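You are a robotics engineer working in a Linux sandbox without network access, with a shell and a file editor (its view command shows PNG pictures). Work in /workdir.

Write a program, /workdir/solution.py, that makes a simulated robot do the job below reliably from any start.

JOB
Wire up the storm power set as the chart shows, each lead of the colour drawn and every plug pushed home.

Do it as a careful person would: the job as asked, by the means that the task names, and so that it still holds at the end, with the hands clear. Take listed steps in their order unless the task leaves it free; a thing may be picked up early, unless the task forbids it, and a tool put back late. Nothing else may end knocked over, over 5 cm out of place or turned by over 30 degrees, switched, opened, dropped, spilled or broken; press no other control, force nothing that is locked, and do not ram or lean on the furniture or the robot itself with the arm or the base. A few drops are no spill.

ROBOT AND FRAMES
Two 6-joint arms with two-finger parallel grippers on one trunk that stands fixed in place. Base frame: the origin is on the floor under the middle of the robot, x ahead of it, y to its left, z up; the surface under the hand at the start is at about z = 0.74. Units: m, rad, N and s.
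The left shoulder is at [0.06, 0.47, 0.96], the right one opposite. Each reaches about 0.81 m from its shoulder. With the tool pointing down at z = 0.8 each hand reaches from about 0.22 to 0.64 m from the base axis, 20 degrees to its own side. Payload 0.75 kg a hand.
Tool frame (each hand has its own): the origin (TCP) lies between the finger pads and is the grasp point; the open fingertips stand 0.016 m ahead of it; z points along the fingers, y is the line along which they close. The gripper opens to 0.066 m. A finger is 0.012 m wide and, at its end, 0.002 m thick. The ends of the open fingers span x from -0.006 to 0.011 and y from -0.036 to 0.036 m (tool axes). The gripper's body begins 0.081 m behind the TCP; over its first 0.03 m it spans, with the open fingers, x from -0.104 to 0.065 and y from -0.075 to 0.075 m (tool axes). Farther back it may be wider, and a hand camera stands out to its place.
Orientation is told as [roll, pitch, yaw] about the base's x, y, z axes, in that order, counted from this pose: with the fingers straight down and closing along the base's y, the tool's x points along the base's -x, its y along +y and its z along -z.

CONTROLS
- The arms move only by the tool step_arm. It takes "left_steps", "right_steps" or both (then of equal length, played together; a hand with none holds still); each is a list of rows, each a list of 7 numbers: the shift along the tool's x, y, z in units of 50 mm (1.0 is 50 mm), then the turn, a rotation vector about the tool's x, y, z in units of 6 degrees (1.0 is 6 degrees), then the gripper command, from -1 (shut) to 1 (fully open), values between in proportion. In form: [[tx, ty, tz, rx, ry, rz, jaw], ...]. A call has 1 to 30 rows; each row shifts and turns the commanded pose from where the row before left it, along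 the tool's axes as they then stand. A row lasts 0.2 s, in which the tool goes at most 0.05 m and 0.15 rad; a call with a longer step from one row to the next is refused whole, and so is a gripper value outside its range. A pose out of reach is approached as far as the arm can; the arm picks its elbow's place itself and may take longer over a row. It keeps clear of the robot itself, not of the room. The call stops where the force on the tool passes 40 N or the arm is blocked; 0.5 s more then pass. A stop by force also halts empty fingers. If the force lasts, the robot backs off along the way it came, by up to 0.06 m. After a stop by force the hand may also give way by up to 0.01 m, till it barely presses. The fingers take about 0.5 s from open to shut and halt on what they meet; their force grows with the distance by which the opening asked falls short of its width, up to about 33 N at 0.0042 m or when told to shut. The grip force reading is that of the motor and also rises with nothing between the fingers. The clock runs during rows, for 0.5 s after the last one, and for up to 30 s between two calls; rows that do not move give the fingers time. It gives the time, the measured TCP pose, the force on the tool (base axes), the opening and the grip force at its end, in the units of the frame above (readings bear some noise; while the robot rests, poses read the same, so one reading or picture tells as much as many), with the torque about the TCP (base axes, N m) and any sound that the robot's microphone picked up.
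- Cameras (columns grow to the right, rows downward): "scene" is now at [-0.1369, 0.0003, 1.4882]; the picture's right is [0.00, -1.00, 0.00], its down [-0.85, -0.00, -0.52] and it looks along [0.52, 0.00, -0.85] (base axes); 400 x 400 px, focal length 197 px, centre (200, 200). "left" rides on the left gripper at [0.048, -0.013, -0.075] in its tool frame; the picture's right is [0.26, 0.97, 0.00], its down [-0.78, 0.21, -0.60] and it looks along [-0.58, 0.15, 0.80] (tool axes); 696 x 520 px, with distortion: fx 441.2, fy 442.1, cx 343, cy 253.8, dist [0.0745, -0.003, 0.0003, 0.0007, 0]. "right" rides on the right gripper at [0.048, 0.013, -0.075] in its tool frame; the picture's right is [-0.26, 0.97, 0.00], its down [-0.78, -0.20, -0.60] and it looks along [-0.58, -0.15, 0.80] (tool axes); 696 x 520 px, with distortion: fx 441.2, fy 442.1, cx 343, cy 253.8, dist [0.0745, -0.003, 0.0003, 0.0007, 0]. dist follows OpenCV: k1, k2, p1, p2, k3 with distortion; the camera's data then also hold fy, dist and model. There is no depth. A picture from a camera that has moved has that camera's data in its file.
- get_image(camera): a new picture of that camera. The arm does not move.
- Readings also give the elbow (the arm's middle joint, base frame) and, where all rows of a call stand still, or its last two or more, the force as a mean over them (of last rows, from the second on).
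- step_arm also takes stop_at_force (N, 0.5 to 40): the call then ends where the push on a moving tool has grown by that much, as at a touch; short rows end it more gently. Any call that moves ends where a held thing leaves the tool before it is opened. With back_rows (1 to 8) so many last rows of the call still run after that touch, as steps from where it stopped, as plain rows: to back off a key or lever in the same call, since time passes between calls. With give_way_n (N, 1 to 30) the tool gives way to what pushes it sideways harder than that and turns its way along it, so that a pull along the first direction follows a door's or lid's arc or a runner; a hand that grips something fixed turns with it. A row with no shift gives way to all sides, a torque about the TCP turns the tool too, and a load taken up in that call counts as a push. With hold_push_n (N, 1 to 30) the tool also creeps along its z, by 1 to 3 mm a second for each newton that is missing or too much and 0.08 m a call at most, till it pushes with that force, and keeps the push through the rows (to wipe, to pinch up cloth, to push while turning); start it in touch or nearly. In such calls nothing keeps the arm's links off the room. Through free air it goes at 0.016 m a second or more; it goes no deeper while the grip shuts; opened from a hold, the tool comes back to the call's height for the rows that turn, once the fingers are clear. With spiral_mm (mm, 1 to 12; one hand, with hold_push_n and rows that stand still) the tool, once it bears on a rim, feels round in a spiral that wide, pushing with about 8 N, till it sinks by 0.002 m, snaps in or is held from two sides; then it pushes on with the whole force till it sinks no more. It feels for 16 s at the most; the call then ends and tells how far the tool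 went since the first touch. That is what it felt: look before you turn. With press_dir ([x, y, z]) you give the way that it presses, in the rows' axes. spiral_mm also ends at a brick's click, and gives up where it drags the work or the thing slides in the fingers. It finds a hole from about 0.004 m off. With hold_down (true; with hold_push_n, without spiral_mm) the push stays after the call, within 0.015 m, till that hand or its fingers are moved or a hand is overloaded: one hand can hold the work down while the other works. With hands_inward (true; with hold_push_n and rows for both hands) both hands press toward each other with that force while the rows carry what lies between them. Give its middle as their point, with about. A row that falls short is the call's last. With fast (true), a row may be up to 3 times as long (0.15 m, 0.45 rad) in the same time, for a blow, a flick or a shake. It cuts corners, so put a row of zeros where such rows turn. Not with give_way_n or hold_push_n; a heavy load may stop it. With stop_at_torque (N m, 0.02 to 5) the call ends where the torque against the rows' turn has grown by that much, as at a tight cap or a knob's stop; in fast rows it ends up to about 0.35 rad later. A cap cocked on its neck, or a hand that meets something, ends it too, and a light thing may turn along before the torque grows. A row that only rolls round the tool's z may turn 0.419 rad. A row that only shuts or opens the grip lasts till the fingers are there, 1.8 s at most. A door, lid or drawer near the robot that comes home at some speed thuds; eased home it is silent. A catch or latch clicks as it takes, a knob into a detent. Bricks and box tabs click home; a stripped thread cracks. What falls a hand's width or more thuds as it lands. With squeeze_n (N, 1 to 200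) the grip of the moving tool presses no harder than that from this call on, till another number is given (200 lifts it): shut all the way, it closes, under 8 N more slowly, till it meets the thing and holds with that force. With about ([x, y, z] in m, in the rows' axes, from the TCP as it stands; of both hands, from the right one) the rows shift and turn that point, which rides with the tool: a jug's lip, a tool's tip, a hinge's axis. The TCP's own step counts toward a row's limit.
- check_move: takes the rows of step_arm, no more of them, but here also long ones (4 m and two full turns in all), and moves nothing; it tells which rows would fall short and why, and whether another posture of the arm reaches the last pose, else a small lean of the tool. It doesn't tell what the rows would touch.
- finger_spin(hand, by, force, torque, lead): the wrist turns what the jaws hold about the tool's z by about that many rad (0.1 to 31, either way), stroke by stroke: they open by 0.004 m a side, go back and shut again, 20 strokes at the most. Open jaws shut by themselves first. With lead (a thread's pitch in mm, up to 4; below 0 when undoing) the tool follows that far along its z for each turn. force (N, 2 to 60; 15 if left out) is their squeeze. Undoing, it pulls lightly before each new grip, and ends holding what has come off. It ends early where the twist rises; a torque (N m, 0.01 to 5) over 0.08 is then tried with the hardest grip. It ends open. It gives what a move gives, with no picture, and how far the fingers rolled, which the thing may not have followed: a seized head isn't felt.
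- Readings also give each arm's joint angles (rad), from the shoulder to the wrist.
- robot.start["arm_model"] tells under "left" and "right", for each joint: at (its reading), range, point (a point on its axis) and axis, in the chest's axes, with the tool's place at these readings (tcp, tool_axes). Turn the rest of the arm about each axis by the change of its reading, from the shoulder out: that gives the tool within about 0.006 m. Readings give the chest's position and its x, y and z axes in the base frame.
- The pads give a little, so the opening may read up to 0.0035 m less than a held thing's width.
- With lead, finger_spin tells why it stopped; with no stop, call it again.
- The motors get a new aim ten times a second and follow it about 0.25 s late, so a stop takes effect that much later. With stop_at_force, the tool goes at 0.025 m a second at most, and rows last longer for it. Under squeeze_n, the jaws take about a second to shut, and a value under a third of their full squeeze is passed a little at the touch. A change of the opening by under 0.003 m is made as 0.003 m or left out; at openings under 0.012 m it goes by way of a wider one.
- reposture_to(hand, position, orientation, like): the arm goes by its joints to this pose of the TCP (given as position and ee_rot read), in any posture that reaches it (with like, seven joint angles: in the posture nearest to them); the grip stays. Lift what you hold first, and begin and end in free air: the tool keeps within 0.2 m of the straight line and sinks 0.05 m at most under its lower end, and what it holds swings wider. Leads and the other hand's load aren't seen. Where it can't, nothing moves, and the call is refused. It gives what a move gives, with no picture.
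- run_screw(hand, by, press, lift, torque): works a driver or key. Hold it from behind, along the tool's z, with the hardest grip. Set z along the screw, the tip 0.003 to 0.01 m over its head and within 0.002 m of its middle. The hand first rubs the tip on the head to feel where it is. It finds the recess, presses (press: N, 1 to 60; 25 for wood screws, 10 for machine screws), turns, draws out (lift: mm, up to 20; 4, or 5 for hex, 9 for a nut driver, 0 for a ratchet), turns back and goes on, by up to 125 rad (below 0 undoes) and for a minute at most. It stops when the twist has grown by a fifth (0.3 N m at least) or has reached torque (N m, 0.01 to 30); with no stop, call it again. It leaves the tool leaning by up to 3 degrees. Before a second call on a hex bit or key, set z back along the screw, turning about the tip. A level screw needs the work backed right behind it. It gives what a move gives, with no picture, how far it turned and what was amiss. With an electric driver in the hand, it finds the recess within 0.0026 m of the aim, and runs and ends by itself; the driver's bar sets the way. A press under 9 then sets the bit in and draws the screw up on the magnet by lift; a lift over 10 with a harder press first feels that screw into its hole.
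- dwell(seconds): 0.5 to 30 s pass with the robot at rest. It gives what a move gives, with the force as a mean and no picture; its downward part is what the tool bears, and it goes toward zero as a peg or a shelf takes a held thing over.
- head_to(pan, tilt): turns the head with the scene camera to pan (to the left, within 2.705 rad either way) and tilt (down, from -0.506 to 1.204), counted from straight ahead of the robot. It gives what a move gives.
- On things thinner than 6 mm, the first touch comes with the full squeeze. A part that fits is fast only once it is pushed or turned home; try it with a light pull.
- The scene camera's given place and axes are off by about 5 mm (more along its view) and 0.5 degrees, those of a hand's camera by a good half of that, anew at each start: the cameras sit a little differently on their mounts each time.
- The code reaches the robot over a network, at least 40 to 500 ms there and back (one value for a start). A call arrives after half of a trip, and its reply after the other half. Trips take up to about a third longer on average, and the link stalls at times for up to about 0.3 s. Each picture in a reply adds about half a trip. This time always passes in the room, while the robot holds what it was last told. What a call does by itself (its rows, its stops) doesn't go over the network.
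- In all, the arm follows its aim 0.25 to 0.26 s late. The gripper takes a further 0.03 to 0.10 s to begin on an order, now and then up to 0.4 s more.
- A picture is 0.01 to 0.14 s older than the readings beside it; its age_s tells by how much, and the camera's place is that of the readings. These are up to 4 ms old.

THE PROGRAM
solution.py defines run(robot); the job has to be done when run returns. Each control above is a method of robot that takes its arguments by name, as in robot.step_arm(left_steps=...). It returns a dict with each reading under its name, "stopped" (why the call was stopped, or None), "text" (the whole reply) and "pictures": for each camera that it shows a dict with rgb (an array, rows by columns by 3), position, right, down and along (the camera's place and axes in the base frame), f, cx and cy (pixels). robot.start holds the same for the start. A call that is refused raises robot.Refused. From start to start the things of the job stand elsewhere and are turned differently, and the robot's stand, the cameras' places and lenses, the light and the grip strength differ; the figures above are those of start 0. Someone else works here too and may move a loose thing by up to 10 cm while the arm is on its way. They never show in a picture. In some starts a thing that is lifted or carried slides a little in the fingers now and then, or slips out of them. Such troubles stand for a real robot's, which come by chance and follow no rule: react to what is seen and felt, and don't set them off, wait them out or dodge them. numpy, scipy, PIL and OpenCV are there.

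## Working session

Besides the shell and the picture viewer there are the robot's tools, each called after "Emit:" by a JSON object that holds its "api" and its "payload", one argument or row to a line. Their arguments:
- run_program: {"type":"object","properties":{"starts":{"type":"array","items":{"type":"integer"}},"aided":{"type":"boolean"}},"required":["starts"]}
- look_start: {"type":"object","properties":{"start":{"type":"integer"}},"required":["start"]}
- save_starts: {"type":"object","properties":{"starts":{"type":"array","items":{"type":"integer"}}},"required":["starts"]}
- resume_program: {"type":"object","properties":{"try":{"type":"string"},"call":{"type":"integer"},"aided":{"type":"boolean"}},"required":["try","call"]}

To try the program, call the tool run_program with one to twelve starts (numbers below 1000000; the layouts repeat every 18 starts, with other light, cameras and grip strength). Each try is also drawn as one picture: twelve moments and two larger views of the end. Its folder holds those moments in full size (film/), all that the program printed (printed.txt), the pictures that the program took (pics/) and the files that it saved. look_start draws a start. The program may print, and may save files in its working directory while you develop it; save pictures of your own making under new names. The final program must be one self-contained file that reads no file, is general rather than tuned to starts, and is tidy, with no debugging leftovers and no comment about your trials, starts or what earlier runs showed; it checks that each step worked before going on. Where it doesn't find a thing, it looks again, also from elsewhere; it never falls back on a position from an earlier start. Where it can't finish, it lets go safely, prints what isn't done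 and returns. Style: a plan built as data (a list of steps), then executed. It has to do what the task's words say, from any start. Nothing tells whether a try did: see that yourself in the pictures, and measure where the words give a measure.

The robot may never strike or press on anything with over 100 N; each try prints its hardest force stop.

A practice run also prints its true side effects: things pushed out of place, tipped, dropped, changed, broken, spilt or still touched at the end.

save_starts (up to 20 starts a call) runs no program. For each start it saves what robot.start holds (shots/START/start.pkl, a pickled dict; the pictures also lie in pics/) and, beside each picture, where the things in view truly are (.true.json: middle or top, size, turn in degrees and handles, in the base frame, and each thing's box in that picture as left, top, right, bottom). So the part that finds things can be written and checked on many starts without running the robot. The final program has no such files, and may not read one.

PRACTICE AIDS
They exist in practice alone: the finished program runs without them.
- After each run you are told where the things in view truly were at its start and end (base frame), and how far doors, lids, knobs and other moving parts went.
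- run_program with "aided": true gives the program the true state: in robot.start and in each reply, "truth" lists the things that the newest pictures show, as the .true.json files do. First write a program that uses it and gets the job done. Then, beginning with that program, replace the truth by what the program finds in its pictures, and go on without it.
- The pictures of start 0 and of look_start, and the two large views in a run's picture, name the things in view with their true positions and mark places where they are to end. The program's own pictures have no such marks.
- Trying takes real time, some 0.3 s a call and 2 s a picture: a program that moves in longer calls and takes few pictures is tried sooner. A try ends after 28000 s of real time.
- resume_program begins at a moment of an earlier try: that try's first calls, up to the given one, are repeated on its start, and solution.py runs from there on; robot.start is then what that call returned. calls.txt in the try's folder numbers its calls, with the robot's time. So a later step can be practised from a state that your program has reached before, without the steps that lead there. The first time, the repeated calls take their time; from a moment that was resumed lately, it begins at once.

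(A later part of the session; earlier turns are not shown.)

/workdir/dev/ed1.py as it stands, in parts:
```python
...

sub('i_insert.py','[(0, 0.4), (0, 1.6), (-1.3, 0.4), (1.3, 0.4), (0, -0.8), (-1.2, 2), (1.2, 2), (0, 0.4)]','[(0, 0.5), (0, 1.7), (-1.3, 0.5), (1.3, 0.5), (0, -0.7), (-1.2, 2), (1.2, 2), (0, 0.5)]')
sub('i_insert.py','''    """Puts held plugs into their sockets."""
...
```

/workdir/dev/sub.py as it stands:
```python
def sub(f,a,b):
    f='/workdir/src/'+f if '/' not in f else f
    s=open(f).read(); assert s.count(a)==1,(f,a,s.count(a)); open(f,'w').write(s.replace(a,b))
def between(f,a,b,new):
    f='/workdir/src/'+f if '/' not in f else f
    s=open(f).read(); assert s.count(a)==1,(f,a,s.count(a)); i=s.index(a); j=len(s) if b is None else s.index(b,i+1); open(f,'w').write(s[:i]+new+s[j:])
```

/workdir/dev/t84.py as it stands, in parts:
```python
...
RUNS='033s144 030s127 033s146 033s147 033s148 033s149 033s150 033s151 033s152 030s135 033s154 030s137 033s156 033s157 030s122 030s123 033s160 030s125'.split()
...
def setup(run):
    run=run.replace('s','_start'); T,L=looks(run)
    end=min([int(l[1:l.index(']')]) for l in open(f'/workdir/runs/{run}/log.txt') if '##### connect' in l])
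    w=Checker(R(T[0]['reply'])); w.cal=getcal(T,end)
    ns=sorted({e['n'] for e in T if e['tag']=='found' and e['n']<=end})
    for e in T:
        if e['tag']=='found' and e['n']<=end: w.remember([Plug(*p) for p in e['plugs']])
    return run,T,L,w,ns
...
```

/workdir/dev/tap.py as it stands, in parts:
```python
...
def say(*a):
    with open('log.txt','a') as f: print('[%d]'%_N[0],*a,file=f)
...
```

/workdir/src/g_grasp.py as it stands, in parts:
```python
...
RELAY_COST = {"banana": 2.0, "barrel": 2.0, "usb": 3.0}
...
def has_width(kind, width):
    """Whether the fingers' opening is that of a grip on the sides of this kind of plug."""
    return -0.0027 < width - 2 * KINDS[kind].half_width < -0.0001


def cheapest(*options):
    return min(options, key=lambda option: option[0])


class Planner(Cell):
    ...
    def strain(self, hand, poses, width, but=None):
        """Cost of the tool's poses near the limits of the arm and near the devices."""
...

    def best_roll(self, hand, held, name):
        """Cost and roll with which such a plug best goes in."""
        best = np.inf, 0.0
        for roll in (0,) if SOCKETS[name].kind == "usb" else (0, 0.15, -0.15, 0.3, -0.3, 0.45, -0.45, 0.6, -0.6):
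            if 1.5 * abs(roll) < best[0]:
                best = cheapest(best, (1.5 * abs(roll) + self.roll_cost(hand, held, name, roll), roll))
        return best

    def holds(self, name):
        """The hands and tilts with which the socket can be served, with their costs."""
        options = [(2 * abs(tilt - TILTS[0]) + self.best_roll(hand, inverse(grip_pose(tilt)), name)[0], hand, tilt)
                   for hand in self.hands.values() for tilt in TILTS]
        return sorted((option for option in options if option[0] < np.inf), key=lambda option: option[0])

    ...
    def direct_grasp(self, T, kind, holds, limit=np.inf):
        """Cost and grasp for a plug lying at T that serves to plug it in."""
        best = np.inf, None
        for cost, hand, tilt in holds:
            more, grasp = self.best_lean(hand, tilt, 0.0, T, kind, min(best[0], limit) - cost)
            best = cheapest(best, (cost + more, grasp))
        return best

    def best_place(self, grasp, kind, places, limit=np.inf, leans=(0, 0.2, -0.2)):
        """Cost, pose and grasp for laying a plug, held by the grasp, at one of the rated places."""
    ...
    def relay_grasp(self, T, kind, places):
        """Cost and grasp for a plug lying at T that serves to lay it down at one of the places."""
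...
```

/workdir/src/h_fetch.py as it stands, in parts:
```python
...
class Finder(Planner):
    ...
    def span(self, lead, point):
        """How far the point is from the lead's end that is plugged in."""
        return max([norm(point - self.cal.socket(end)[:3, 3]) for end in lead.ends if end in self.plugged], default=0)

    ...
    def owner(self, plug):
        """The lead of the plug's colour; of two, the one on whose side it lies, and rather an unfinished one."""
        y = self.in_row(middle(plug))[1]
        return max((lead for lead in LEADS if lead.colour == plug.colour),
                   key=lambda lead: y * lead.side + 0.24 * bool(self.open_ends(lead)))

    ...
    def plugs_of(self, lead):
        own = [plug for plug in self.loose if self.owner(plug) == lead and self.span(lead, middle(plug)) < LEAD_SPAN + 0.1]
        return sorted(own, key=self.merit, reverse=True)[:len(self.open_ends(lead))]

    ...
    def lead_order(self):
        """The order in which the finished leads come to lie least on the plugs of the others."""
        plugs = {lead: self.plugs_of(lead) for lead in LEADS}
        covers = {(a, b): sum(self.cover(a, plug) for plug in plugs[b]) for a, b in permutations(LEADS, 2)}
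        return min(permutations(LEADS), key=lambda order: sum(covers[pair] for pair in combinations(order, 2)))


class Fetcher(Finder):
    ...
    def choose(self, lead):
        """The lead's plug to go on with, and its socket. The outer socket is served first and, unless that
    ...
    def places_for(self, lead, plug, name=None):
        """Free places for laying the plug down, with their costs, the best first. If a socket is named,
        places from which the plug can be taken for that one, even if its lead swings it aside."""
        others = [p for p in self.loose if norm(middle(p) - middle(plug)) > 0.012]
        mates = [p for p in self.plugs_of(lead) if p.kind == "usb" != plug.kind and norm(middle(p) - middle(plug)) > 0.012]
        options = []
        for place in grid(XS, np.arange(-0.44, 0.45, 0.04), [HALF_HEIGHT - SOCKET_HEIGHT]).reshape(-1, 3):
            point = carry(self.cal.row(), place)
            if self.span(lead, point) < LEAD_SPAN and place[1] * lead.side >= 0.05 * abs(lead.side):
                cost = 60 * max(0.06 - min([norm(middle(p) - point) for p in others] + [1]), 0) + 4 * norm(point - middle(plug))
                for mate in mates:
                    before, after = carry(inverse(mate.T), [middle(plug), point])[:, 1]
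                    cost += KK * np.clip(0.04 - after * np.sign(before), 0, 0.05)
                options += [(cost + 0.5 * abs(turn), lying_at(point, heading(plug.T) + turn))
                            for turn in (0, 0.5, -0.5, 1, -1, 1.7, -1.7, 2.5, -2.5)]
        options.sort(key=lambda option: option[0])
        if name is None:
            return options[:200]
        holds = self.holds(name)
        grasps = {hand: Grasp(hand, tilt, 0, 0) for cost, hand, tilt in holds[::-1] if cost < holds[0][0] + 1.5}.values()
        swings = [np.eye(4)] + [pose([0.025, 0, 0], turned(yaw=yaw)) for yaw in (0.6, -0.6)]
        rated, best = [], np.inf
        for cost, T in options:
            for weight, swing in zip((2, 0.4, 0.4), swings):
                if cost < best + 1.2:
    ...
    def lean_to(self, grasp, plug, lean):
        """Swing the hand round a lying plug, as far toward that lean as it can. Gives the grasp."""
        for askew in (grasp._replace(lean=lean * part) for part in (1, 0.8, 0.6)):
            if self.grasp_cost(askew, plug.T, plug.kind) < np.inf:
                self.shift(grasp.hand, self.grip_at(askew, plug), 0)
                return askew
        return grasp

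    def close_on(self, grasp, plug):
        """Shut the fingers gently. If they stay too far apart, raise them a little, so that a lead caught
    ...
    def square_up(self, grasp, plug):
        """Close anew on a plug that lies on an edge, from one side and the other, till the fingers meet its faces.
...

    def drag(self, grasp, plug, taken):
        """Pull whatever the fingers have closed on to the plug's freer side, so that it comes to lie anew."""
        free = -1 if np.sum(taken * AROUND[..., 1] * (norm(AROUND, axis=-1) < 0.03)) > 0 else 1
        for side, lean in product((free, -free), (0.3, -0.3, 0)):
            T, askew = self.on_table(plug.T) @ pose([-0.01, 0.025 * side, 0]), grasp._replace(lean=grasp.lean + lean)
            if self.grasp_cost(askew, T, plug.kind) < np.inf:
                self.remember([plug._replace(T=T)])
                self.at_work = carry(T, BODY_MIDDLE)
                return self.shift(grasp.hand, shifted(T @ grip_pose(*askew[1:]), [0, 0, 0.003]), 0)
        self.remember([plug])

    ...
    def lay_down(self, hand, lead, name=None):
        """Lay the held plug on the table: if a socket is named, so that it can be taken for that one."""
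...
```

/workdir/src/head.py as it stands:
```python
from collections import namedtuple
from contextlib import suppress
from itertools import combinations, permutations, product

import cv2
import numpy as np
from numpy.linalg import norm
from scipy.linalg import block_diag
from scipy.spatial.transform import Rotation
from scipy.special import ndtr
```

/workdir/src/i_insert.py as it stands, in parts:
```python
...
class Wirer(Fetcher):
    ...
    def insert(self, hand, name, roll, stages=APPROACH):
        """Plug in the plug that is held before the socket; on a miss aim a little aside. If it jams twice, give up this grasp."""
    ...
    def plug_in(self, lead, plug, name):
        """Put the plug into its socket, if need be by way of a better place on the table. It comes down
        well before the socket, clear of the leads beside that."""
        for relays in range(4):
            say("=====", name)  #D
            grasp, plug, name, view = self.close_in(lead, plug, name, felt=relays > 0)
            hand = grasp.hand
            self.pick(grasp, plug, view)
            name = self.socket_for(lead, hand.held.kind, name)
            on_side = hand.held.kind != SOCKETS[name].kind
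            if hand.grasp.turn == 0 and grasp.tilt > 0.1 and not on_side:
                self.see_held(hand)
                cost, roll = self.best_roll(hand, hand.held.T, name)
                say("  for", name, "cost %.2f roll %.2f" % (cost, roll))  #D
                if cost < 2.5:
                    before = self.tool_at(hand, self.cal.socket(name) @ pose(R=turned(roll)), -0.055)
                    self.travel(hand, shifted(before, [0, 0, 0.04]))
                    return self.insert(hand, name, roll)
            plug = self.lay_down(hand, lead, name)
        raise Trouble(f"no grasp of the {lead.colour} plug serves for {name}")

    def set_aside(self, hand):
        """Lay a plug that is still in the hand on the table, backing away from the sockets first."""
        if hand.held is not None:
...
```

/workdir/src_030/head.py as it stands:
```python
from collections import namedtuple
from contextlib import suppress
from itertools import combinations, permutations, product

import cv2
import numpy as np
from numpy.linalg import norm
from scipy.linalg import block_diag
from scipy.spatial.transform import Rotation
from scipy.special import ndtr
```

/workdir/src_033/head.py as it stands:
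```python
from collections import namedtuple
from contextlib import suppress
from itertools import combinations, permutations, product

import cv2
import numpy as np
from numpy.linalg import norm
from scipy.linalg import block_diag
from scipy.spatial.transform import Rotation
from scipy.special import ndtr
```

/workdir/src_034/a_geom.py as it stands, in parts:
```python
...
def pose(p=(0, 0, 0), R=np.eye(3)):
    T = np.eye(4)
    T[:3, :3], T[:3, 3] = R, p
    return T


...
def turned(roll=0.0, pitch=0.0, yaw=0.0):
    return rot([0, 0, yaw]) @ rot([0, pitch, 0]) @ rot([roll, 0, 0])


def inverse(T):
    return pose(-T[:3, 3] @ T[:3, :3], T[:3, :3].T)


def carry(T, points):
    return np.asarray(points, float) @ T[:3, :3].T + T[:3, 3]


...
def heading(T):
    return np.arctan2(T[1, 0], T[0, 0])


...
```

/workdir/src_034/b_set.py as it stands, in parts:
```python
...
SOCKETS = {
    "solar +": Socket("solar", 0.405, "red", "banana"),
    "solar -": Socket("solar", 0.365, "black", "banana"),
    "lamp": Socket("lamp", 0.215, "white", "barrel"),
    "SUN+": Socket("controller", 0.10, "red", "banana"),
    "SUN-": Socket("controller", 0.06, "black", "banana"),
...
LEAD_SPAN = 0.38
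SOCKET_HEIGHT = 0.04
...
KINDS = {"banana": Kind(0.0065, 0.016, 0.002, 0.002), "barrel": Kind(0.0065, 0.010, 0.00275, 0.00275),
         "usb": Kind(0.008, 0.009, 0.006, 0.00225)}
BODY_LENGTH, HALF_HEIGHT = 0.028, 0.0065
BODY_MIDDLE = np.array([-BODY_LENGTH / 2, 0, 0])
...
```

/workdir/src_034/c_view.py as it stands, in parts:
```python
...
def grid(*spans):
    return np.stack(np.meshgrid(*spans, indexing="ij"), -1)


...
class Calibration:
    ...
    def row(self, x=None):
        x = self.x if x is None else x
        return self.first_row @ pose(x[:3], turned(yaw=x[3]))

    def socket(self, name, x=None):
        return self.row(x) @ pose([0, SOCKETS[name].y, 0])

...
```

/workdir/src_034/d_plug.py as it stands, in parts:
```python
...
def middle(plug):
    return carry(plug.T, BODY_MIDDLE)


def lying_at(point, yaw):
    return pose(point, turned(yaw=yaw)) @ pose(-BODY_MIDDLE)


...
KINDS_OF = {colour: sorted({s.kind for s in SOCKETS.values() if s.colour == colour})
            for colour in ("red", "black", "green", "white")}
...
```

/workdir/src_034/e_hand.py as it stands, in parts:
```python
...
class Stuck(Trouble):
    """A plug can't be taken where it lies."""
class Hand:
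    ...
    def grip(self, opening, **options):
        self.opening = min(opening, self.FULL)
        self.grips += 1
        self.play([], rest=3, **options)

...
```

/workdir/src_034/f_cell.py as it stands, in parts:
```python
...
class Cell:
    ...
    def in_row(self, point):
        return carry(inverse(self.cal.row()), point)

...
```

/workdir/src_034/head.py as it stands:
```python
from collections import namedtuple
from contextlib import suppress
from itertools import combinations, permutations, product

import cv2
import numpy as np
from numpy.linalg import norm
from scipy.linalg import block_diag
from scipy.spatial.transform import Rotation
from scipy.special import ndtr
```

```bash
cd /workdir; cat dev/t89.py dev/t84.py dev/build.sh dev/tap.py; diff src_034/h_fetch.py src/h_fetch.py; diff src_034/g_grasp.py src/g_grasp.py
```

```text
from t84 import *
import lib,t84
for r in [RUNS[k] for k in (0,2,3,4,7,9,12,14,15,16)]:
    run,T,L,w,ns=setup(r); lead=LEAD_OF['lamp']; w.plugged={'SUN+','SUN-','solar +','solar -'}
    ps=sorted(w.plugs_of(lead),key=lambda p:-w.in_row(middle(p))[0]); p=ps[0]._replace(kind='barrel'); u=ps[1]._replace(kind='usb')
    w.loose=[q for q in w.loose if q.colour!='white']+[p,u]
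    print('L%d'%(int(run.split('start')[1])%18),'row',w.cal.row()[:2,3],(w.in_row(middle(p))[:2]*1e3).round(),round(np.degrees(heading(p.T))),(w.in_row(middle(u))[:2]*1e3).round(),round(np.degrees(heading(u.T))))
    for kk,xs in ((0,[-.11,-.15,-.19]),(40,[-.08,-.11,-.15,-.19]),(80,[-.06,-.085,-.11,-.15,-.19])):
        lib.KK=kk; lib.XS=xs
        pl=w.places_for(lead,p,'lamp'); m,g=w.relay_grasp(p.T,p.kind,pl); c,P,g2=w.best_place(g,p.kind,pl)
        print('    ',kk,(w.in_row(carry(P,BODY_MIDDLE))[:2]*1e3).round(),round(np.degrees(heading(P))),'lateral %.0f'%(carry(inverse(u.T),carry(P,BODY_MIDDLE))[1]*1e3),'cost %.1f'%m,g.hand.name,'then %.1f'%w.direct_grasp(P,'barrel',w.holds('lamp'))[0],flush=True)
# barrel first: costs in all layouts; which lead lies on top
from lib import *
RUNS='033s144 030s127 033s146 033s147 033s148 033s149 033s150 033s151 033s152 030s135 033s154 030s137 033s156 033s157 030s122 030s123 033s160 030s125'.split()
class R:
    def __init__(s,st): s.start=st
def setup(run):
    run=run.replace('s','_start'); T,L=looks(run)
    end=min([int(l[1:l.index(']')]) for l in open(f'/workdir/runs/{run}/log.txt') if '##### connect' in l])
    w=Checker(R(T[0]['reply'])); w.cal=getcal(T,end)
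    ns=sorted({e['n'] for e in T if e['tag']=='found' and e['n']<=end})
    for e in T:
        if e['tag']=='found' and e['n']<=end: w.remember([Plug(*p) for p in e['plugs']])
    return run,T,L,w,ns
def say(*a): pass
def note(*a,**k): pass
if __name__=='__main__':
  for r in RUNS:
    run,T,L,w,ns=setup(r); lead=LEAD_OF['lamp']; w.plugged={'SUN+','SUN-','solar +','solar -'}
    o=[]
    for p in sorted(w.plugs_of(lead),key=lambda p:p.kind):
        name='lamp' if p.kind=='barrel' else 'LAMP'; holds=w.holds(name)
        c,g=w.direct_grasp(p.T,p.kind,holds); m,g2=w.relay_grasp(p.T,p.kind,w.places_for(lead,p,name))
        f=lambda g: g and (g.hand.name,np.round(g[1:],2))
        o.append('%s %s %d direct %.1f %s relay %.1f %s'%(p.kind,(w.in_row(middle(p))[:2]*1e3).round(),np.degrees(heading(p.T)),c,f(g),m,f(g2)))
    print('L%d'%(int(run.split('start')[1])%18),o[0],'| usb',o[1].split('direct')[1][:5],flush=True)
#!/bin/bash
# build.sh [experiment file]: development build; build.sh final: tidy build
cd /workdir
if [ "$1" = final ]; then cat src/head.py src/[a-z]_*.py | grep -v '#D$' > solution.py
elif [ -n "$1" ]; then cat src/head.py dev/tap.py src/[a-z]_*.py $1 > solution.py
else cat src/head.py dev/tap.py src/[a-z]_*.py > solution.py; fi
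python3 -m py_compile solution.py && python3 dev/names.py && wc -l solution.py
import pickle as _pk, time as _tm
_N=[0]
def _put(o):
    with open('tap.pkl','ab') as f: _pk.dump(o,f)
def note(tag,**k):
    if 'view' in k: k['view']={a:b for a,b in vars(k['view']).items() if a not in('rgb','soft','free','table','likeness')}
    _put(dict(tag=tag,n=_N[0],**k))
def say(*a):
    with open('log.txt','a') as f: print('[%d]'%_N[0],*a,file=f)
np.set_printoptions(precision=2,suppress=True,linewidth=200)
CAP=[1500]
class TimeUp(Exception): pass
class Tap:
    clock=0
    def __init__(s,r):
        s.r=r; s.start=r.start; s.Refused=r.Refused; s.truth=r.start.get('truth'); note('start',reply={k:v for k,v in r.start.items() if k!='pictures'})
    def __getattr__(s,m):
        def f(**k):
            if s.clock>CAP[0]: raise TimeUp()
            try: r=getattr(s.r,m)(**k)
            except s.Refused as e: say('REFUSED',m,e); raise
            s.clock=r.get('clock',s.clock); _N[0]+=1; s.truth=r.get('truth',s.truth)
            note('call',m=m,k=k,reply={a:b for a,b in r.items() if a!='pictures'},cpu=_tm.process_time()); return r
        return f
129c129,130
<         others = np.reshape([middle(p) for p in self.loose if norm(middle(p) - middle(plug)) > 0.012], (-1, 3))
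---
>         others = [p for p in self.loose if norm(middle(p) - middle(plug)) > 0.012]
>         mates = [p for p in self.plugs_of(lead) if p.kind == "usb" != plug.kind and norm(middle(p) - middle(plug)) > 0.012]
131c132
<         for place in grid([-0.11, -0.15, -0.19], np.arange(-0.44, 0.45, 0.04), [HALF_HEIGHT - SOCKET_HEIGHT]).reshape(-1, 3):
---
>         for place in grid(XS, np.arange(-0.44, 0.45, 0.04), [HALF_HEIGHT - SOCKET_HEIGHT]).reshape(-1, 3):
134c135,138
<                 cost = 60 * max(0.06 - norm(others - point, axis=1).min(initial=1), 0) + 4 * norm(point - middle(plug))
---
>                 cost = 60 * max(0.06 - min([norm(middle(p) - point) for p in others] + [1]), 0) + 4 * norm(point - middle(plug))
>                 for mate in mates:
>                     before, after = carry(inverse(mate.T), [middle(plug), point])[:, 1]
>                     cost += KK * np.clip(0.04 - after * np.sign(before), 0, 0.05)
206a211,213
>     def grip_at(self, grasp, plug):
>         return self.on_table(plug.T) @ grip_pose(*grasp[1:])
> 
241,248c248,259
<     def square_up(self, grasp, plug):
<         """Close anew on a plug that lies on an edge, leaning so that the fingers meet its faces. Gives the grasp."""
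<         hand, options = grasp.hand, [grasp._replace(lean=grasp.lean + lean) for lean in (0.5, -0.5)]
<         cost, askew = cheapest(*((self.grasp_cost(option, plug.T, plug.kind), option) for option in options))
<         if cost == np.inf:
<             return grasp
<         hand.grip(0.023)
<         self.shift(hand, self.on_table(plug.T) @ grip_pose(*askew[1:]), 0)
---
>     def lean_to(self, grasp, plug, lean):
>         """Swing the hand round a lying plug, as far toward that lean as it can. Gives the grasp."""
>         for askew in (grasp._replace(lean=lean * part) for part in (1, 0.8, 0.6)):
>             if self.grasp_cost(askew, plug.T, plug.kind) < np.inf:
>                 self.shift(grasp.hand, self.grip_at(askew, plug), 0)
>                 return askew
>         return grasp
> 
>     def close_on(self, grasp, plug):
>         """Shut the fingers gently. If they stay too far apart, raise them a little, so that a lead caught
>         beside the plug slips out. Then grip hard, unless they are still much too far apart."""
>         hand = grasp.hand
250,251c261,281
<         say("squared %.1f" % (hand.width * 1e3), askew.lean)  #D
<         return askew
---
>         say("gentle %.1f" % (hand.width * 1e3), hand.reply[hand.name + "_finger_force"], grasp.lean)  #D
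>         if hand.width > 2 * KINDS[plug.kind].half_width + 0.0005:
>             self.shift(hand, self.grip_at(grasp, plug) @ pose([0, 0, -0.006]), 0)
>             say("lifted %.1f" % (hand.width * 1e3))  #D
>         if hand.width < 0.0175:
>             hand.grip(hand.TIGHT, squeeze_n=200)
> 
>     def square_up(self, grasp, plug):
>         """Close anew on a plug that lies on an edge, from one side and the other, till the fingers meet its faces.
>         A flat plug that lies on its side is tipped onto an edge first. Gives the grasp."""
>         hand = grasp.hand
>         kinds = {s.kind for name, s in SOCKETS.items() if s.colour == plug.colour and name not in self.plugged}
>         for lean in (0.45, -0.45, 0.7, -0.7, 0) if plug.kind == "usb" else (0.5, -0.5):
>             if 0.0115 < hand.width < 0.021 and not any(has_width(kind, hand.width) for kind in kinds):
>                 say("square up %.1f" % (hand.width * 1e3))  #D
>                 if hand.width < 2 * HALF_HEIGHT:
>                     grasp = self.lean_to(grasp, plug, -0.75 * np.sign(lean))
>                 hand.grip(0.024)
>                 grasp = self.lean_to(grasp, plug, lean)
>                 self.close_on(grasp, plug)
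>         return grasp
267,268c297
<         hand, taken = grasp.hand, clutter(view, plug)
<         goal = self.on_table(plug.T) @ grip_pose(*grasp[1:])
---
>         hand, taken, goal = grasp.hand, clutter(view, plug), self.grip_at(grasp, plug)
278,288c307,309
<         hand.grip(hand.LIGHT, squeeze_n=10)
<         say("gentle %.1f" % (hand.width * 1e3), hand.reply[hand.name + "_finger_force"])  #D
<         if hand.width > 2 * KINDS[plug.kind].half_width + 0.0005:
<             self.shift(hand, goal @ pose([0, 0, -0.006]), 0)
<             say("lifted %.1f" % (hand.width * 1e3))  #D
<         if 0.016 < hand.width < 0.019:
<             grasp = self.square_up(grasp, plug)
<             goal = self.on_table(plug.T) @ grip_pose(*grasp[1:])
<         if hand.width < 0.0175:
<             hand.grip(hand.TIGHT, squeeze_n=200)
<         kinds = [kind for kind in KINDS_OF[plug.colour] if -0.0027 < hand.width - 2 * KINDS[kind].half_width < 0.0003]
---
>         self.close_on(grasp, plug)
>         grasp = self.square_up(grasp, plug)
>         goal, kinds = self.grip_at(grasp, plug), [kind for kind in KINDS_OF[plug.colour] if has_width(kind, hand.width)]
355,357c376,377
<     def lay_down(self, hand, lead, name=None, tip=0.0):
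<         """Lay the held plug on the table: if a socket is named, so that it can be taken for that one.
<         With tip, the hand leans so far that the plug rolls onto its next face."""
---
>     def lay_down(self, hand, lead, name=None):
>         """Lay the held plug on the table: if a socket is named, so that it can be taken for that one."""
359c379
<         for wish, leans in ((name, [tip] if tip else (0, 0.2, -0.2)), (None, (0, 0.2, -0.2, 0.4, -0.4))):
---
>         for wish, leans in ((name, (0, 0.2, -0.2)), (None, (0, 0.2, -0.2, 0.4, -0.4))):
20a21,25
> def has_width(kind, width):
>     """Whether the fingers' opening is that of a grip on the sides of this kind of plug."""
>     return -0.0027 < width - 2 * KINDS[kind].half_width < -0.0001
> 
> 
43a49,54
>     def roll_cost(self, hand, held, name, roll):
>         """Cost of plugging in a plug, held so in the tool's axes, with that roll about its pin."""
>         poses = [self.cal.socket(name) @ pose(place, turned(roll)) @ inverse(held)
>                  for place in ([0, 0, 0], [-0.055, 0, 0], [-0.065, 0, 0.04])]
>         return self.strain(hand, poses, 2 * KINDS[SOCKETS[name].kind].half_width + 0.008, name)
> 
45,47c56,58
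<         """Cost and roll about the pin with which a plug, held so in the tool's axes, best goes in."""
<         kind, best = SOCKETS[name].kind, (np.inf, 0.0)
<         for roll in (0,) if kind == "usb" else (0, 0.15, -0.15, 0.3, -0.3, 0.45, -0.45, 0.6, -0.6):
---
>         """Cost and roll with which such a plug best goes in."""
>         best = np.inf, 0.0
>         for roll in (0,) if SOCKETS[name].kind == "usb" else (0, 0.15, -0.15, 0.3, -0.3, 0.45, -0.45, 0.6, -0.6):
49,52c60
<                 poses = [self.cal.socket(name) @ pose(place, turned(roll)) @ inverse(held)
<                          for place in ([0, 0, 0], [-0.055, 0, 0], [-0.065, 0, 0.04])]
<                 cost = 1.5 * abs(roll) + self.strain(hand, poses, 2 * KINDS[kind].half_width + 0.008, name)
<                 best = cheapest(best, (cost, roll))
---
>                 best = cheapest(best, (1.5 * abs(roll) + self.roll_cost(hand, held, name, roll), roll))
```

```bash
cd /workdir; python3 - <<'E'
import sys; sys.path.insert(0,'dev')
from sub import *
between('h_fetch.py','''        """Free places for laying the plug down''','''        options.sort(key=lambda option: option[0])
        if name is None''','''        """Free places for laying the plug down, with their costs, the best first. They keep off the line of the
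        lead's other plug, since a lead that is doubled up rolls its plugs over. If a socket is named, they are
        places from which the plug can be taken for that one, even if its lead swings it aside."""
        others = [middle(p) for p in self.loose if norm(middle(p) - middle(plug)) > 0.012]
        others += [carry(self.cal.socket(end), [-0.05, 0, HALF_HEIGHT - SOCKET_HEIGHT]) for end in self.plugged]
        mates = [p for p in self.plugs_of(lead) if norm(middle(p) - middle(plug)) > 0.012]
        places = grid([-0.08, -0.11, -0.15, -0.19], np.arange(-0.44, 0.45, 0.04), [HALF_HEIGHT - SOCKET_HEIGHT])
        options = []
        for place in places.reshape(-1, 3):
            point = carry(self.cal.row(), place)
            if self.span(lead, point) < LEAD_SPAN and place[1] * lead.side >= 0.05 * abs(lead.side):
                cost = 60 * max([0.06 - norm(other - point) for other in others] + [0]) + 4 * norm(point - middle(plug))
                for mate in mates:
                    before, after = carry(inverse(mate.T), [middle(plug), point])[:, 1]
                    cost += 60 * max(0.05 - abs(after), 0) + 0.7 * (before * after < 0)
                options += [(cost + 0.5 * abs(turn), lying_at(point, heading(plug.T) + turn))
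                            for turn in (0, 0.5, -0.5, 1, -1, 1.7, -1.7, 2.5, -2.5)]
''')
E
cat dev/sub.py; sed -n 120,152p src/h_fetch.py; cat dev/lib.py | head -30
```

```text
def sub(f,a,b):
    f='/workdir/src/'+f if '/' not in f else f
    s=open(f).read(); assert s.count(a)==1,(f,a,s.count(a)); open(f,'w').write(s.replace(a,b))
def between(f,a,b,new):
    f='/workdir/src/'+f if '/' not in f else f
    s=open(f).read(); assert s.count(a)==1,(f,a,s.count(a)); i=s.index(a); j=len(s) if b is None else s.index(b,i+1); open(f,'w').write(s[:i]+new+s[j:])
        straight, crossed = rated(names), rated(names[::-1])
        pairs = crossed[::-1] if sum(o[0] for o in crossed) + 1.5 < sum(o[0] for o in straight) else straight
        say("choose", [("%.2f %.1f" % (p.score, c), p.kind, (self.in_row(middle(p))[:2] * 1e3).round(), n) for c, p, n in pairs])  #D
        plug = min((option[1] for option in pairs), key=self.failures_at)
        return plug, self.socket_for(lead, plug.kind, names[0])

    def places_for(self, lead, plug, name=None):
        """Free places for laying the plug down, with their costs, the best first. They keep off the line of the
        lead's other plug, since a lead that is doubled up rolls its plugs over. If a socket is named, they are
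        places from which the plug can be taken for that one, even if its lead swings it aside."""
        others = [middle(p) for p in self.loose if norm(middle(p) - middle(plug)) > 0.012]
        others += [carry(self.cal.socket(end), [-0.05, 0, HALF_HEIGHT - SOCKET_HEIGHT]) for end in self.plugged]
        mates = [p for p in self.plugs_of(lead) if norm(middle(p) - middle(plug)) > 0.012]
        places = grid([-0.08, -0.11, -0.15, -0.19], np.arange(-0.44, 0.45, 0.04), [HALF_HEIGHT - SOCKET_HEIGHT])
        options = []
        for place in places.reshape(-1, 3):
            point = carry(self.cal.row(), place)
            if self.span(lead, point) < LEAD_SPAN and place[1] * lead.side >= 0.05 * abs(lead.side):
                cost = 60 * max([0.06 - norm(other - point) for other in others] + [0]) + 4 * norm(point - middle(plug))
                for mate in mates:
                    before, after = carry(inverse(mate.T), [middle(plug), point])[:, 1]
                    cost += 60 * max(0.05 - abs(after), 0) + 0.7 * (before * after < 0)
                options += [(cost + 0.5 * abs(turn), lying_at(point, heading(plug.T) + turn))
                            for turn in (0, 0.5, -0.5, 1, -1, 1.7, -1.7, 2.5, -2.5)]
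        options.sort(key=lambda option: option[0])
        if name is None:
            return options[:200]
        holds = self.holds(name)
        grasps = {hand: Grasp(hand, tilt, 0, 0) for cost, hand, tilt in holds[::-1] if cost < holds[0][0] + 1.5}.values()
        swings = [np.eye(4)] + [pose([0.025, 0, 0], turned(yaw=yaw)) for yaw in (0.6, -0.6)]
        rated, best = [], np.inf
        for cost, T in options:
            for weight, swing in zip((2, 0.4, 0.4), swings):
import pickle,time,glob,json,sys,os
os.environ['OPENBLAS_NUM_THREADS']='1'
for _f in ['/workdir/src/head.py']+sorted(glob.glob('/workdir/src/[a-y]_*.py')): exec(compile(open(_f).read(),_f,'exec'))
np.set_printoptions(precision=2,suppress=True,linewidth=170)
def start_of(n): return pickle.load(open(f'/workdir/shots/{n}/start.pkl','rb'))
def show(ims,cols=2,name='a',gamma=0.8):
    ims=[np.ascontiguousarray((255*(np.clip(i,0,255)/255.)**gamma).astype('uint8')) for i in ims]
    while len(ims)%cols: ims.append(ims[0]*0)
    cv2.imwrite(f'/workdir/v/{name}.png',np.vstack([np.hstack(ims[j:j+cols]) for j in range(0,len(ims),cols)])[:,:,::-1])
def tap(run):
    out=[]
    with open(f'/workdir/runs/{run}/tap.pkl','rb') as f:
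        while True:
            try: out.append(pickle.load(f))
            except Exception: break
    files=sorted([f for f in glob.glob(f'/workdir/runs/{run}/pics/*.png') if not os.path.basename(f).startswith('000')],key=lambda f:int(os.path.basename(f).split('_')[0]))
    F=dict(zip([e['n'] for e in out if e['tag']=='call' and e['m']=='get_image'],files))
    for e in out: e['file']=F.get(e['n'])
    return out
def getview(run,e):
    v=View.__new__(View); v.__dict__.update(e['view']); v.n=e['n']; v.likeness={}
    v.rgb=cv2.imread(e['file'])[:,:,::-1].astype('float32'); v.free=np.ones(v.rgb.shape[:2],'float32'); v.soft=cv2.GaussianBlur(v.rgb,(0,0),0.8)
    for f in fingers(FINGER,v.width): v.hide(carry(v.tool,f),3)
    return v
def cell(cal):
    c=Cell.__new__(Cell); c.cal=cal; c.greys={}; c.plugged=set(); return c
def getcal(T,upto=None):
    e=[e for e in T if e['tag']=='look']; cal=Calibration({h:Chain(T[0]['reply'],h) for h in('left','right')},e[0]['row'])
    cal.x=[e for e in T if e['tag'] in('look','sockets') and (upto is None or e['n']<=upto)][-1]['x']; return cal
def replace(v,cal): v.tool=cal.tool(v.hand,v.q); v.T=cal.camera(v.hand,v.q,v.mount); return v
```

```bash
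cd /workdir/dev; cat > t90.py <<'E'
from t84 import *
import lib,sys
ks=range(int(sys.argv[1]),18,2)
for r in [RUNS[k] for k in ks]:
    run,T,L,w,ns=setup(r); 
    for lead in w.lead_order():
        p,name=w.choose(lead); p=p._replace(kind=SOCKETS[name].kind); holds=w.holds(name)
        c,g=w.direct_grasp(p.T,p.kind,holds); det=holds[0][0]+RELAY_COST[p.kind]
        if c>det:
            pl=w.places_for(lead,p,name); m,g2=w.relay_grasp(p.T,p.kind,pl)
            if det+m<c:
                c2,P,g3=w.best_place(g2,p.kind,pl); u=[q for q in w.plugs_of(lead) if norm(middle(q)-middle(p))>.012]
                print('L%d'%(int(run.split('start')[1])%18),name,(w.in_row(middle(p))[:2]*1e3).round(),round(np.degrees(heading(p.T))),'->',(w.in_row(carry(P,BODY_MIDDLE))[:2]*1e3).round(),round(np.degrees(heading(P))),
                 'lat',[(carry(inverse(q.T),[middle(p),carry(P,BODY_MIDDLE)])[:,1]*1e3).round() for q in u],'cost %.1f'%m,g2.hand.name,'then %.1f'%w.direct_grasp(P,p.kind,holds)[0],flush=True)
        w.loose=[q for q in w.loose if w.owner(q)!=lead]; w.plugged|=set(lead.ends)
E
python3 - <<'E'
import re
s=open('/workdir/dev/lib.py').read()
print('say' in s, s[-600:])
E
(timeout 550 python3 t90.py 0 > /tmp/a0 2>&1 &) ; timeout 550 python3 t90.py 1 > /tmp/a1 2>&1; sleep 5; cat /tmp/a0 /tmp/a1
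```

```text
False **np.floor(np.log10(hi-lo)); st=st if (hi-lo)/st>3 else st/2
        for g in np.arange(np.ceil(lo/st)*st,hi,st): cv2.line(im,(30,Y(g)),(W,Y(g)),(215,215,215)); cv2.putText(im,'%g'%round(g,6),(0,Y(g)+4),0,.35,(0,0,0))
        for s,c in zip(series,[(200,0,0),(0,0,200),(0,150,0),(0,0,0),(200,0,200),(0,160,160)]):
            P=np.array([[35+i*(W-40)/max(len(s)-1,1),Y(y)] for i,y in enumerate(s)]).astype('int32'); cv2.polylines(im,[P],False,c)
            for p in P: cv2.circle(im,tuple(map(int,p)),1,c,-1)
        im[-1]=0; out.append(im)
    cv2.imwrite(f'/workdir/v/{name}.png',np.vstack(out))

Traceback (most recent call last):
  File "/workdir/dev/t90.py", line 7, in <module>
    p,name=w.choose(lead); p=p._replace(kind=SOCKETS[name].kind); holds=w.holds(name)
           ~~~~~~~~^^^^^^
  File "/workdir/src/h_fetch.py", line 122, in choose
    say("choose", [("%.2f %.1f" % (p.score, c), p.kind, (self.in_row(middle(p))[:2] * 1e3).round(), n) for c, p, n in pairs])  #D
    ^^^
NameError: name 'say' is not defined
Traceback (most recent call last):
  File "/workdir/dev/t90.py", line 7, in <module>
    p,name=w.choose(lead); p=p._replace(kind=SOCKETS[name].kind); holds=w.holds(name)
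           ~~~~~~~~^^^^^^
  File "/workdir/src/h_fetch.py", line 122, in choose
    say("choose", [("%.2f %.1f" % (p.score, c), p.kind, (self.in_row(middle(p))[:2] * 1e3).round(), n) for c, p, n in pairs])  #D
    ^^^
NameError: name 'say' is not defined
```

```bash
cd /workdir/dev; sed -i 's/^import lib,sys/import lib,sys\nlib.say=say; lib.note=note/' t90.py
(timeout 550 python3 t90.py 0 > /tmp/a0 2>&1 &) ; timeout 550 python3 t90.py 1 > /tmp/a1 2>&1; sleep 15; cat /tmp/a0 /tmp/a1
```

```text
L0 lamp [ -82. -134.] -69 -> [-150.   80.] -126 lat [array([48., 61.])] cost 0.7 right then 0.4
L4 lamp [-79. -74.] -82 -> [-80.  -0.] -82 lat [array([51., 59.])] cost 0.1 right then 0.4
L12 lamp [ -64. -113.] -78 -> [-110.  120.] -20 lat [array([48., 50.])] cost 0.6 right then 0.4
L14 lamp [-58.  -4.] -64 -> [-110.   80.] -64 lat [array([48., 38.])] cost 0.5 right then 0.4
L16 solar - [-28. 201.] -103 -> [-150.  240.] -103 lat [array([ 48., -80.])] cost 1.7 left then 0.0
L16 battery + [ -20. -137.] 112 -> [-150. -120.] 112 lat [array([-48.,  67.])] cost 0.7 right then 0.0
L3 lamp [-45. -96.] -79 -> [-150.   -0.] -79 lat [array([ 48., -37.])] cost 0.3 right then 0.4
L3 battery + [ -33. -264.] 119 -> [-110. -120.] 119 lat [array([-48., -51.])] cost 1.0 right then 0.2
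L7 lamp [-47. -91.] -121 -> [-150.   -0.] -92 lat [array([ 49., -87.])] cost 0.2 right then 0.4
L13 solar - [-21. 126.] -126 -> [-150.  120.] -126 lat [array([ 48., -55.])] cost 1.1 left then 0.0
L15 lamp [ -36. -104.] -105 -> [-150.   80.] -76 lat [array([  48., -112.])] cost 0.9 right then 0.4
L15 battery + [ -44. -184.] 129 -> [-110.  -80.] 129 lat [array([-48., -61.])] cost 0.4 right then 0.0
L17 solar - [-49. 188.] -114 -> [-150.  240.] -114 lat [array([ 48., -65.])] cost 0.5 left then 0.0
```

```bash
cd /workdir; python3 - <<'E'
import sys; sys.path.insert(0,'dev')
from sub import *
between('h_fetch.py','''    def square_up(''','''    def drag(''','''    def square_up(self, grasp, plug):
        """Close anew on a plug that lies on an edge, from one side and then the other, till the fingers
        meet its faces. Gives the grasp."""
        hand = grasp.hand
        for lean in (0.5, -0.5):
            if 0.0125 < hand.width < 0.021 and not kinds_gripped(plug.colour, hand.width):
                say("square up %.1f" % (hand.width * 1e3))  #D
                hand.grip(0.024)
                grasp = self.lean_to(grasp, plug, lean)
                self.close_on(grasp, plug)
        return grasp

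''')
sub('h_fetch.py','''[kind for kind in KINDS_OF[plug.colour] if has_width(kind, hand.width)]''','''kinds_gripped(plug.colour, hand.width)''')
between('g_grasp.py','''def has_width''','''def cheapest''','''def kinds_gripped(colour, width):
    """The kinds of plug of that colour whose sides leave the fingers at that opening."""
    return [kind for kind in KINDS_OF[colour] if -0.0027 < width - 2 * KINDS[kind].half_width < 0]


''')
between('g_grasp.py','''    def roll_cost''','''    def holds(''','''    def best_roll(self, hand, held, name):
        """Cost and roll about the pin with which a plug, held so in the tool's axes, best goes in."""
        kind, best = SOCKETS[name].kind, (np.inf, 0.0)
        for roll in (0,) if kind == "usb" else (0, 0.15, -0.15, 0.3, -0.3, 0.45, -0.45, 0.6, -0.6):
            if 1.5 * abs(roll) < best[0]:
                poses = [self.cal.socket(name) @ pose(place, turned(roll)) @ inverse(held)
                         for place in ([0, 0, 0], [-0.055, 0, 0], [-0.065, 0, 0.04])]
                cost = 1.5 * abs(roll) + self.strain(hand, poses, 2 * KINDS[kind].half_width + 0.008, name)
                best = cheapest(best, (cost, roll))
        return best

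''')
sub('i_insert.py','''            plug = self.lay_down(hand, lead, name)
        raise''','''            plug = self.lay_down(hand, lead, name)
            if on_side and relays > 0:
                self.at_work = middle(plug)
                raise Stuck(f"the {lead.colour} plug keeps rolling onto its side")
        raise''')
E
dev/build.sh; cat src/c_view.py
```

```text
1984 solution.py
# ---------------------------------------------------------------- pictures

class View:
    """One picture with its lens; T is the camera's pose in the base frame."""

    def __init__(self, picture):
        self.rgb = np.asarray(picture["rgb"], np.float32)
        self.soft = cv2.GaussianBlur(self.rgb, (0, 0), 0.8)
        self.size = np.array(self.rgb.shape[1::-1])
        self.f = np.array([picture["f"], picture.get("fy", picture["f"])])
        self.centre = np.array([picture["cx"], picture["cy"]])
        self.dist = np.array(picture.get("dist", np.zeros(5)), float)
        axes = np.array([picture["right"], picture["down"], picture["along"]], float).T
        self.T = self.read = pose(picture["position"], squared_up(axes))
        self.free, self.likeness = np.ones(self.rgb.shape[:2], np.float32), {}

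    def project(self, points):
        c = (np.asarray(points, float) - self.T[:3, 3]) @ self.T[:3, :3]
        xy = c[..., :2] / np.maximum(c[..., 2:], 1e-3)
        x, y = xy[..., 0], xy[..., 1]
        r = np.minimum(x * x + y * y, 4)
        k1, k2, p1, p2, _ = self.dist
        skew = np.stack([2 * p1 * x * y + p2 * (r + 2 * x * x), p1 * (r + 2 * y * y) + 2 * p2 * x * y], -1)
        return (xy * (1 + k1 * r + k2 * r * r)[..., None] + skew) * self.f + self.centre

    def rays(self, pixels):
        """Directions through the pixels, in base axes."""
        goal = (np.asarray(pixels, float) - self.centre) / self.f
        flat = cv2.undistortPoints(goal.reshape(-1, 1, 2), np.eye(3), self.dist).reshape(goal.shape)
        return np.concatenate([flat, np.ones_like(flat[..., :1])], -1) @ self.T[:3, :3].T

    def hull(self, points):
        """Mask of the convex body with these corners; what lies behind the lens is cut off."""
        depth = (points - self.T[:3, 3]) @ self.T[:3, 2] - 0.012
        i, j = np.nonzero(np.outer(depth > 0, depth <= 0))
        cuts = points[i] + (points[j] - points[i]) * (depth[i] / (depth[i] - depth[j]))[:, None]
        points = np.vstack([points[depth > 0], cuts])
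        mask = np.zeros(self.rgb.shape[:2], np.uint8)
        if len(points) > 2:
            local = carry(inverse(self.T), points)
            ring = cv2.convexHull((local[:, :2] / local[:, 2:]).astype(np.float32))[:, 0]
            ring = np.linspace(ring, np.roll(ring, -1, 0), 16, axis=1).reshape(-1, 2)
            outline = self.project(carry(self.T, np.c_[ring, np.ones(len(ring))]))
            cv2.fillPoly(mask, [outline.round().astype(np.int32)], 1)
        return mask

    def hide(self, points, margin):
        self.free = self.free * (1 - cv2.dilate(self.hull(points), disc(margin)))

    def sees(self, points):
        return sample(self.free, self.project(points)) > 0.9


def disc(radius):
    return cv2.getStructuringElement(cv2.MORPH_ELLIPSE, (2 * radius + 1, 2 * radius + 1))


def sample(image, pixels):
    """The image's values at any array of pixels; zero outside it."""
    flat = pixels.reshape(-1, 2).clip(-9, 9999).astype(np.float32)
    padded = np.vstack([flat, np.zeros((-len(flat) % 256, 2), np.float32)]).reshape(-1, 256, 2)
    values = cv2.remap(image, padded, None, cv2.INTER_LINEAR).reshape((-1,) + image.shape[2:])
    return values[:len(flat)].reshape(pixels.shape[:-1] + image.shape[2:])


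def grid(*spans):
    return np.stack(np.meshgrid(*spans, indexing="ij"), -1)


# ---------------------------------------------------------------- sockets

def socket_zones(yz, kind, blur):
    """Shares of hole, coloured disc, white rims and device face at points of a socket's face."""
    r = norm(yz, axis=-1)
    if kind == "usb":
        hole = np.maximum(abs(yz[..., 0]) - 0.0068, abs(yz[..., 1]) - 0.003)
    else:
        hole = r - (0.0025 if kind == "banana" else 0.00325)
    a, b, c, d = (ndtr(edge / blur) for edge in (hole, hole - 0.0005, r - 0.01056, r - 0.01157))
    return np.stack([1 - a, b - c, a - b + c - d, d], -1)


def spot_socket(view, socket, guess, reach):
    """Best match of the socket's look on the face within reach of the guess, with its score."""
    step, half = 0.0007, 19
    span = np.arange(-int(reach / step) - half, int(reach / step) + half + 1) * step
    yz = grid(span, span)
    pixels = view.project(carry(guess, np.concatenate([0 * yz[..., :1], yz], -1)))
    face = np.sqrt(cv2.GaussianBlur(sample(view.rgb, pixels), (0, 0), 0.7))
    inner = np.arange(-half, half + 1) * step
    paints = np.array([PAINT[name] for name in ("hole", socket.colour, "white", socket.device)])
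    look = np.sqrt(socket_zones(grid(inner, inner), socket.kind, 0.0006) @ paints).astype(np.float32)
    score = cv2.matchTemplate(face, look, cv2.TM_CCOEFF_NORMED)
    i, j = np.unravel_index(score.argmax(), score.shape)
    return guess @ pose([0, span[i + half], span[j + half]]), score[i, j]


def fit_socket(view, socket, guess, spread):
    """Fit the socket's rings to the pixels. Gives its pose, that pose's covariance (shift, pitch
    and yaw in its own axes) and the share of the picture's variance explained; None if unseen."""
    rim = view.project(carry(guess, grid([0], [-0.018, 0.018], [-0.018, 0.018]).reshape(-1, 3)))
    low, high = rim.min(0).astype(int).clip(0), np.minimum(rim.max(0).astype(int), view.size)
    if min(high - low) < 10:
        return None
    window = np.s_[low[1]:high[1], low[0]:high[0]]
    rays = view.rays(grid(np.arange(low[1], high[1]), np.arange(low[0], high[0]))[..., ::-1])

    def placed(x):
        return guess @ pose(x[:3], rot([0, x[3], x[4]]))

    def on_face(x, rays):
        T = placed(x)
        eye, along = carry(inverse(T), view.T[:3, 3]), rays @ T[:3, :3]
        return eye[1:] - along[..., 1:] * (eye[0] / along[..., :1])

    x, steps, spread = np.zeros(6), np.array([2e-5] * 3 + [1e-3] * 2 + [0.02]), np.r_[spread, 0.3]
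    for smooth in (2.5, 1.2, 0, 0):
        r = norm(on_face(x, rays), axis=-1)
        used = (r < (0.015 if smooth > 2 else 0.013)) & (view.free[window] > 0.5)
        if used.sum() < 150:
            return None
        pixel = np.maximum(np.hypot(*np.gradient(r))[used], 1e-5)
        seen = (cv2.GaussianBlur(view.rgb[window], (0, 0), smooth) if smooth else view.rgb[window])[used]
        weight, used_rays = np.ones(len(seen)), rays[used]

        def zones(x):
            return socket_zones(on_face(x, used_rays), socket.kind, pixel * np.hypot(smooth, 0.7 * np.exp(x[5])))

        for _ in range(3):
            B = zones(x)
            to_paints = np.linalg.solve((B.T * weight) @ B + 1e-3 * np.eye(4), B.T * weight)
            paints = to_paints @ seen
            error = seen - B @ paints
            J = np.stack([(zones(x + s) - B) @ paints / s.sum() for s in np.diag(steps)], -1).reshape(len(B), -1)
            J = (J - B @ (to_paints @ J)).reshape(-1, 3, 6)
            weight = 1 / (1 + (norm(error, axis=1) / 25) ** 2)
            Jw = (J * weight[:, None, None]).reshape(-1, 6) / 20 ** 2
            H = Jw.T @ J.reshape(-1, 6) + np.diag(spread ** -2)
            x = x + np.linalg.solve(H, Jw.T @ error.ravel() - x / spread ** 2)
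    return placed(x), np.linalg.inv(H)[:5, :5], 1 - np.sum(error ** 2) / np.sum((seen - seen.mean(0)) ** 2)


def find_row(view):
    """Rough pose of the row of devices in the scene picture: the blue controller, with the yellow
    lamp to its left. None if they don't show."""
    tint = view.rgb / (view.rgb.sum(-1, keepdims=True) + 30)
    tint = tint - np.median(tint, (0, 1))
    blue = ((tint[..., 2] - tint[..., 0]) / 0.2).clip(0, 1)
    yellow = ((tint[..., 1] - tint[..., 2]) / 0.2).clip(0, 1)
    across = np.linspace(-0.115, 0.115, 12)
    parts = [(blue, 1, grid([0.01, 0.03, 0.05], across, [0.035])),
             (blue, 1, grid([0], across, [-0.025, 0.025])),
             (blue, -1, grid([-0.02], across, [-SOCKET_HEIGHT])),
             (blue, -1, grid([0.02], [-0.155, 0.155], [-0.02, 0.02])),
             (yellow, 1, grid([0], SOCKETS["lamp"].y + np.array([-0.025, 0, 0.025]), [-0.02, 0.02]))]
    places = grid(np.arange(0.3, 0.75, 0.005), np.arange(-0.35, 0.35, 0.005), [TABLE_Z + SOCKET_HEIGHT]).reshape(-1, 3)
    score = sum(sign * np.mean([sample(image, view.project(places + p)) for p in points.reshape(-1, 3)], 0)
                for image, sign, points in parts)
    return pose(places[score.argmax()]) if score.max() > 1.2 else None


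# ---------------------------------------------------------------- calibration

class Calibration:
    """Where the row stands, and how far each arm's joints and camera are from their readings,
    fitted to all the sockets seen so far."""

    ROW = [0.03, 0.03, 0.003, 0.06]
    ARM = [0.015] * 3 + [0.05] * 3 + [0.003] * 3 + [0.006] * 3 + [0.004] + [0.002] * 3

    def __init__(self, chains, row):
        self.chains, self.first_row, self.sightings = chains, row, []
        self.spread = np.r_[self.ROW, self.ARM, self.ARM]
        self.x = np.zeros(len(self.spread))
        self.parts = {"left": np.s_[4:20], "right": np.s_[20:36]}

    def row(self, x=None):
        x = self.x if x is None else x
        return self.first_row @ pose(x[:3], turned(yaw=x[3]))

    def socket(self, name, x=None):
        return self.row(x) @ pose([0, SOCKETS[name].y, 0])

    def table(self):
        return self.row()[2, 3] - SOCKET_HEIGHT

    def tool(self, hand, q, x=None):
        """True pose of the tool at the joint readings q."""
        own = (self.x if x is None else x)[self.parts[hand]]
        return shifted(self.chains[hand].forward(q + own[:6]), own[13:16])

    def joints(self, hand, T):
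        """Joint readings at which the tool truly has the pose T; None out of reach."""
        own = self.x[self.parts[hand]]
        q = self.chains[hand].solve(shifted(T, -own[13:16]))
        return None if q is None else q - own[:6]

    def camera(self, hand, q, mount, x=None):
        return self.tool(hand, q, x) @ mount @ nudge((self.x if x is None else x)[self.parts[hand]][6:12])

    def add(self, view, found):
        """Take in the sockets found in a view: name -> (pose, covariance)."""
        seen = [(name, inverse(view.T) @ T, C + np.diag([3e-4, 2e-4, 2e-4, 0.005, 0.005]) ** 2)
                for name, (T, C) in found.items()]
        shared = np.vstack([self.sway(T, view) for T, _ in found.values()])
        noise = block_diag(*[C for _, _, C in seen]) + shared @ shared.T
        self.sightings.append((view.hand, view.q, view.mount, seen, np.linalg.inv(np.linalg.cholesky(noise))))
        for _ in range(3 if len(self.sightings) < 8 else 1):
            self.improve()

    @staticmethod
    def sway(T, view):
        """How the unmodelled play of the arm in one view shows in a socket's measured pose."""
        lever = (T[:3, 3] - view.tool[:3, 3]) @ T[:3, :3]
        J = np.eye(6)
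        J[:3, 3:] = np.cross(np.eye(3), lever).T
        return J[[0, 1, 2, 4, 5]] * ([0.0007] * 3 + [0.005] * 3)

    def misfit(self, sighting, x):
        hand, q, mount, seen, whiten = sighting
        camera, errors = self.camera(hand, q, mount, x), []
        for name, T, _ in seen:
            T = inverse(self.socket(name, x)) @ camera @ shifted(T, T[:3, 3] * x[self.parts[hand]][12])
            errors += [*T[:3, 3], -T[2, 0], T[1, 0]]
        return whiten @ errors

    def improve(self):
        H, g = np.diag(self.spread ** -2), self.x / self.spread ** 2
        for sighting in self.sightings:
            error = self.misfit(sighting, self.x)
            J = np.zeros((len(error), len(self.x)))
            for i in np.r_[0:4, self.parts[sighting[0]]]:
                J[:, i] = (self.misfit(sighting, self.x + 1e-5 * np.eye(len(self.x))[i]) - error) / 1e-5
            weight = 1 / (1 + np.mean(error ** 2) / 9) if len(self.sightings) > 4 else 1
            H, g = H + weight * J.T @ J, g + weight * J.T @ error
        self.x = self.x - np.linalg.solve(H, g)
```

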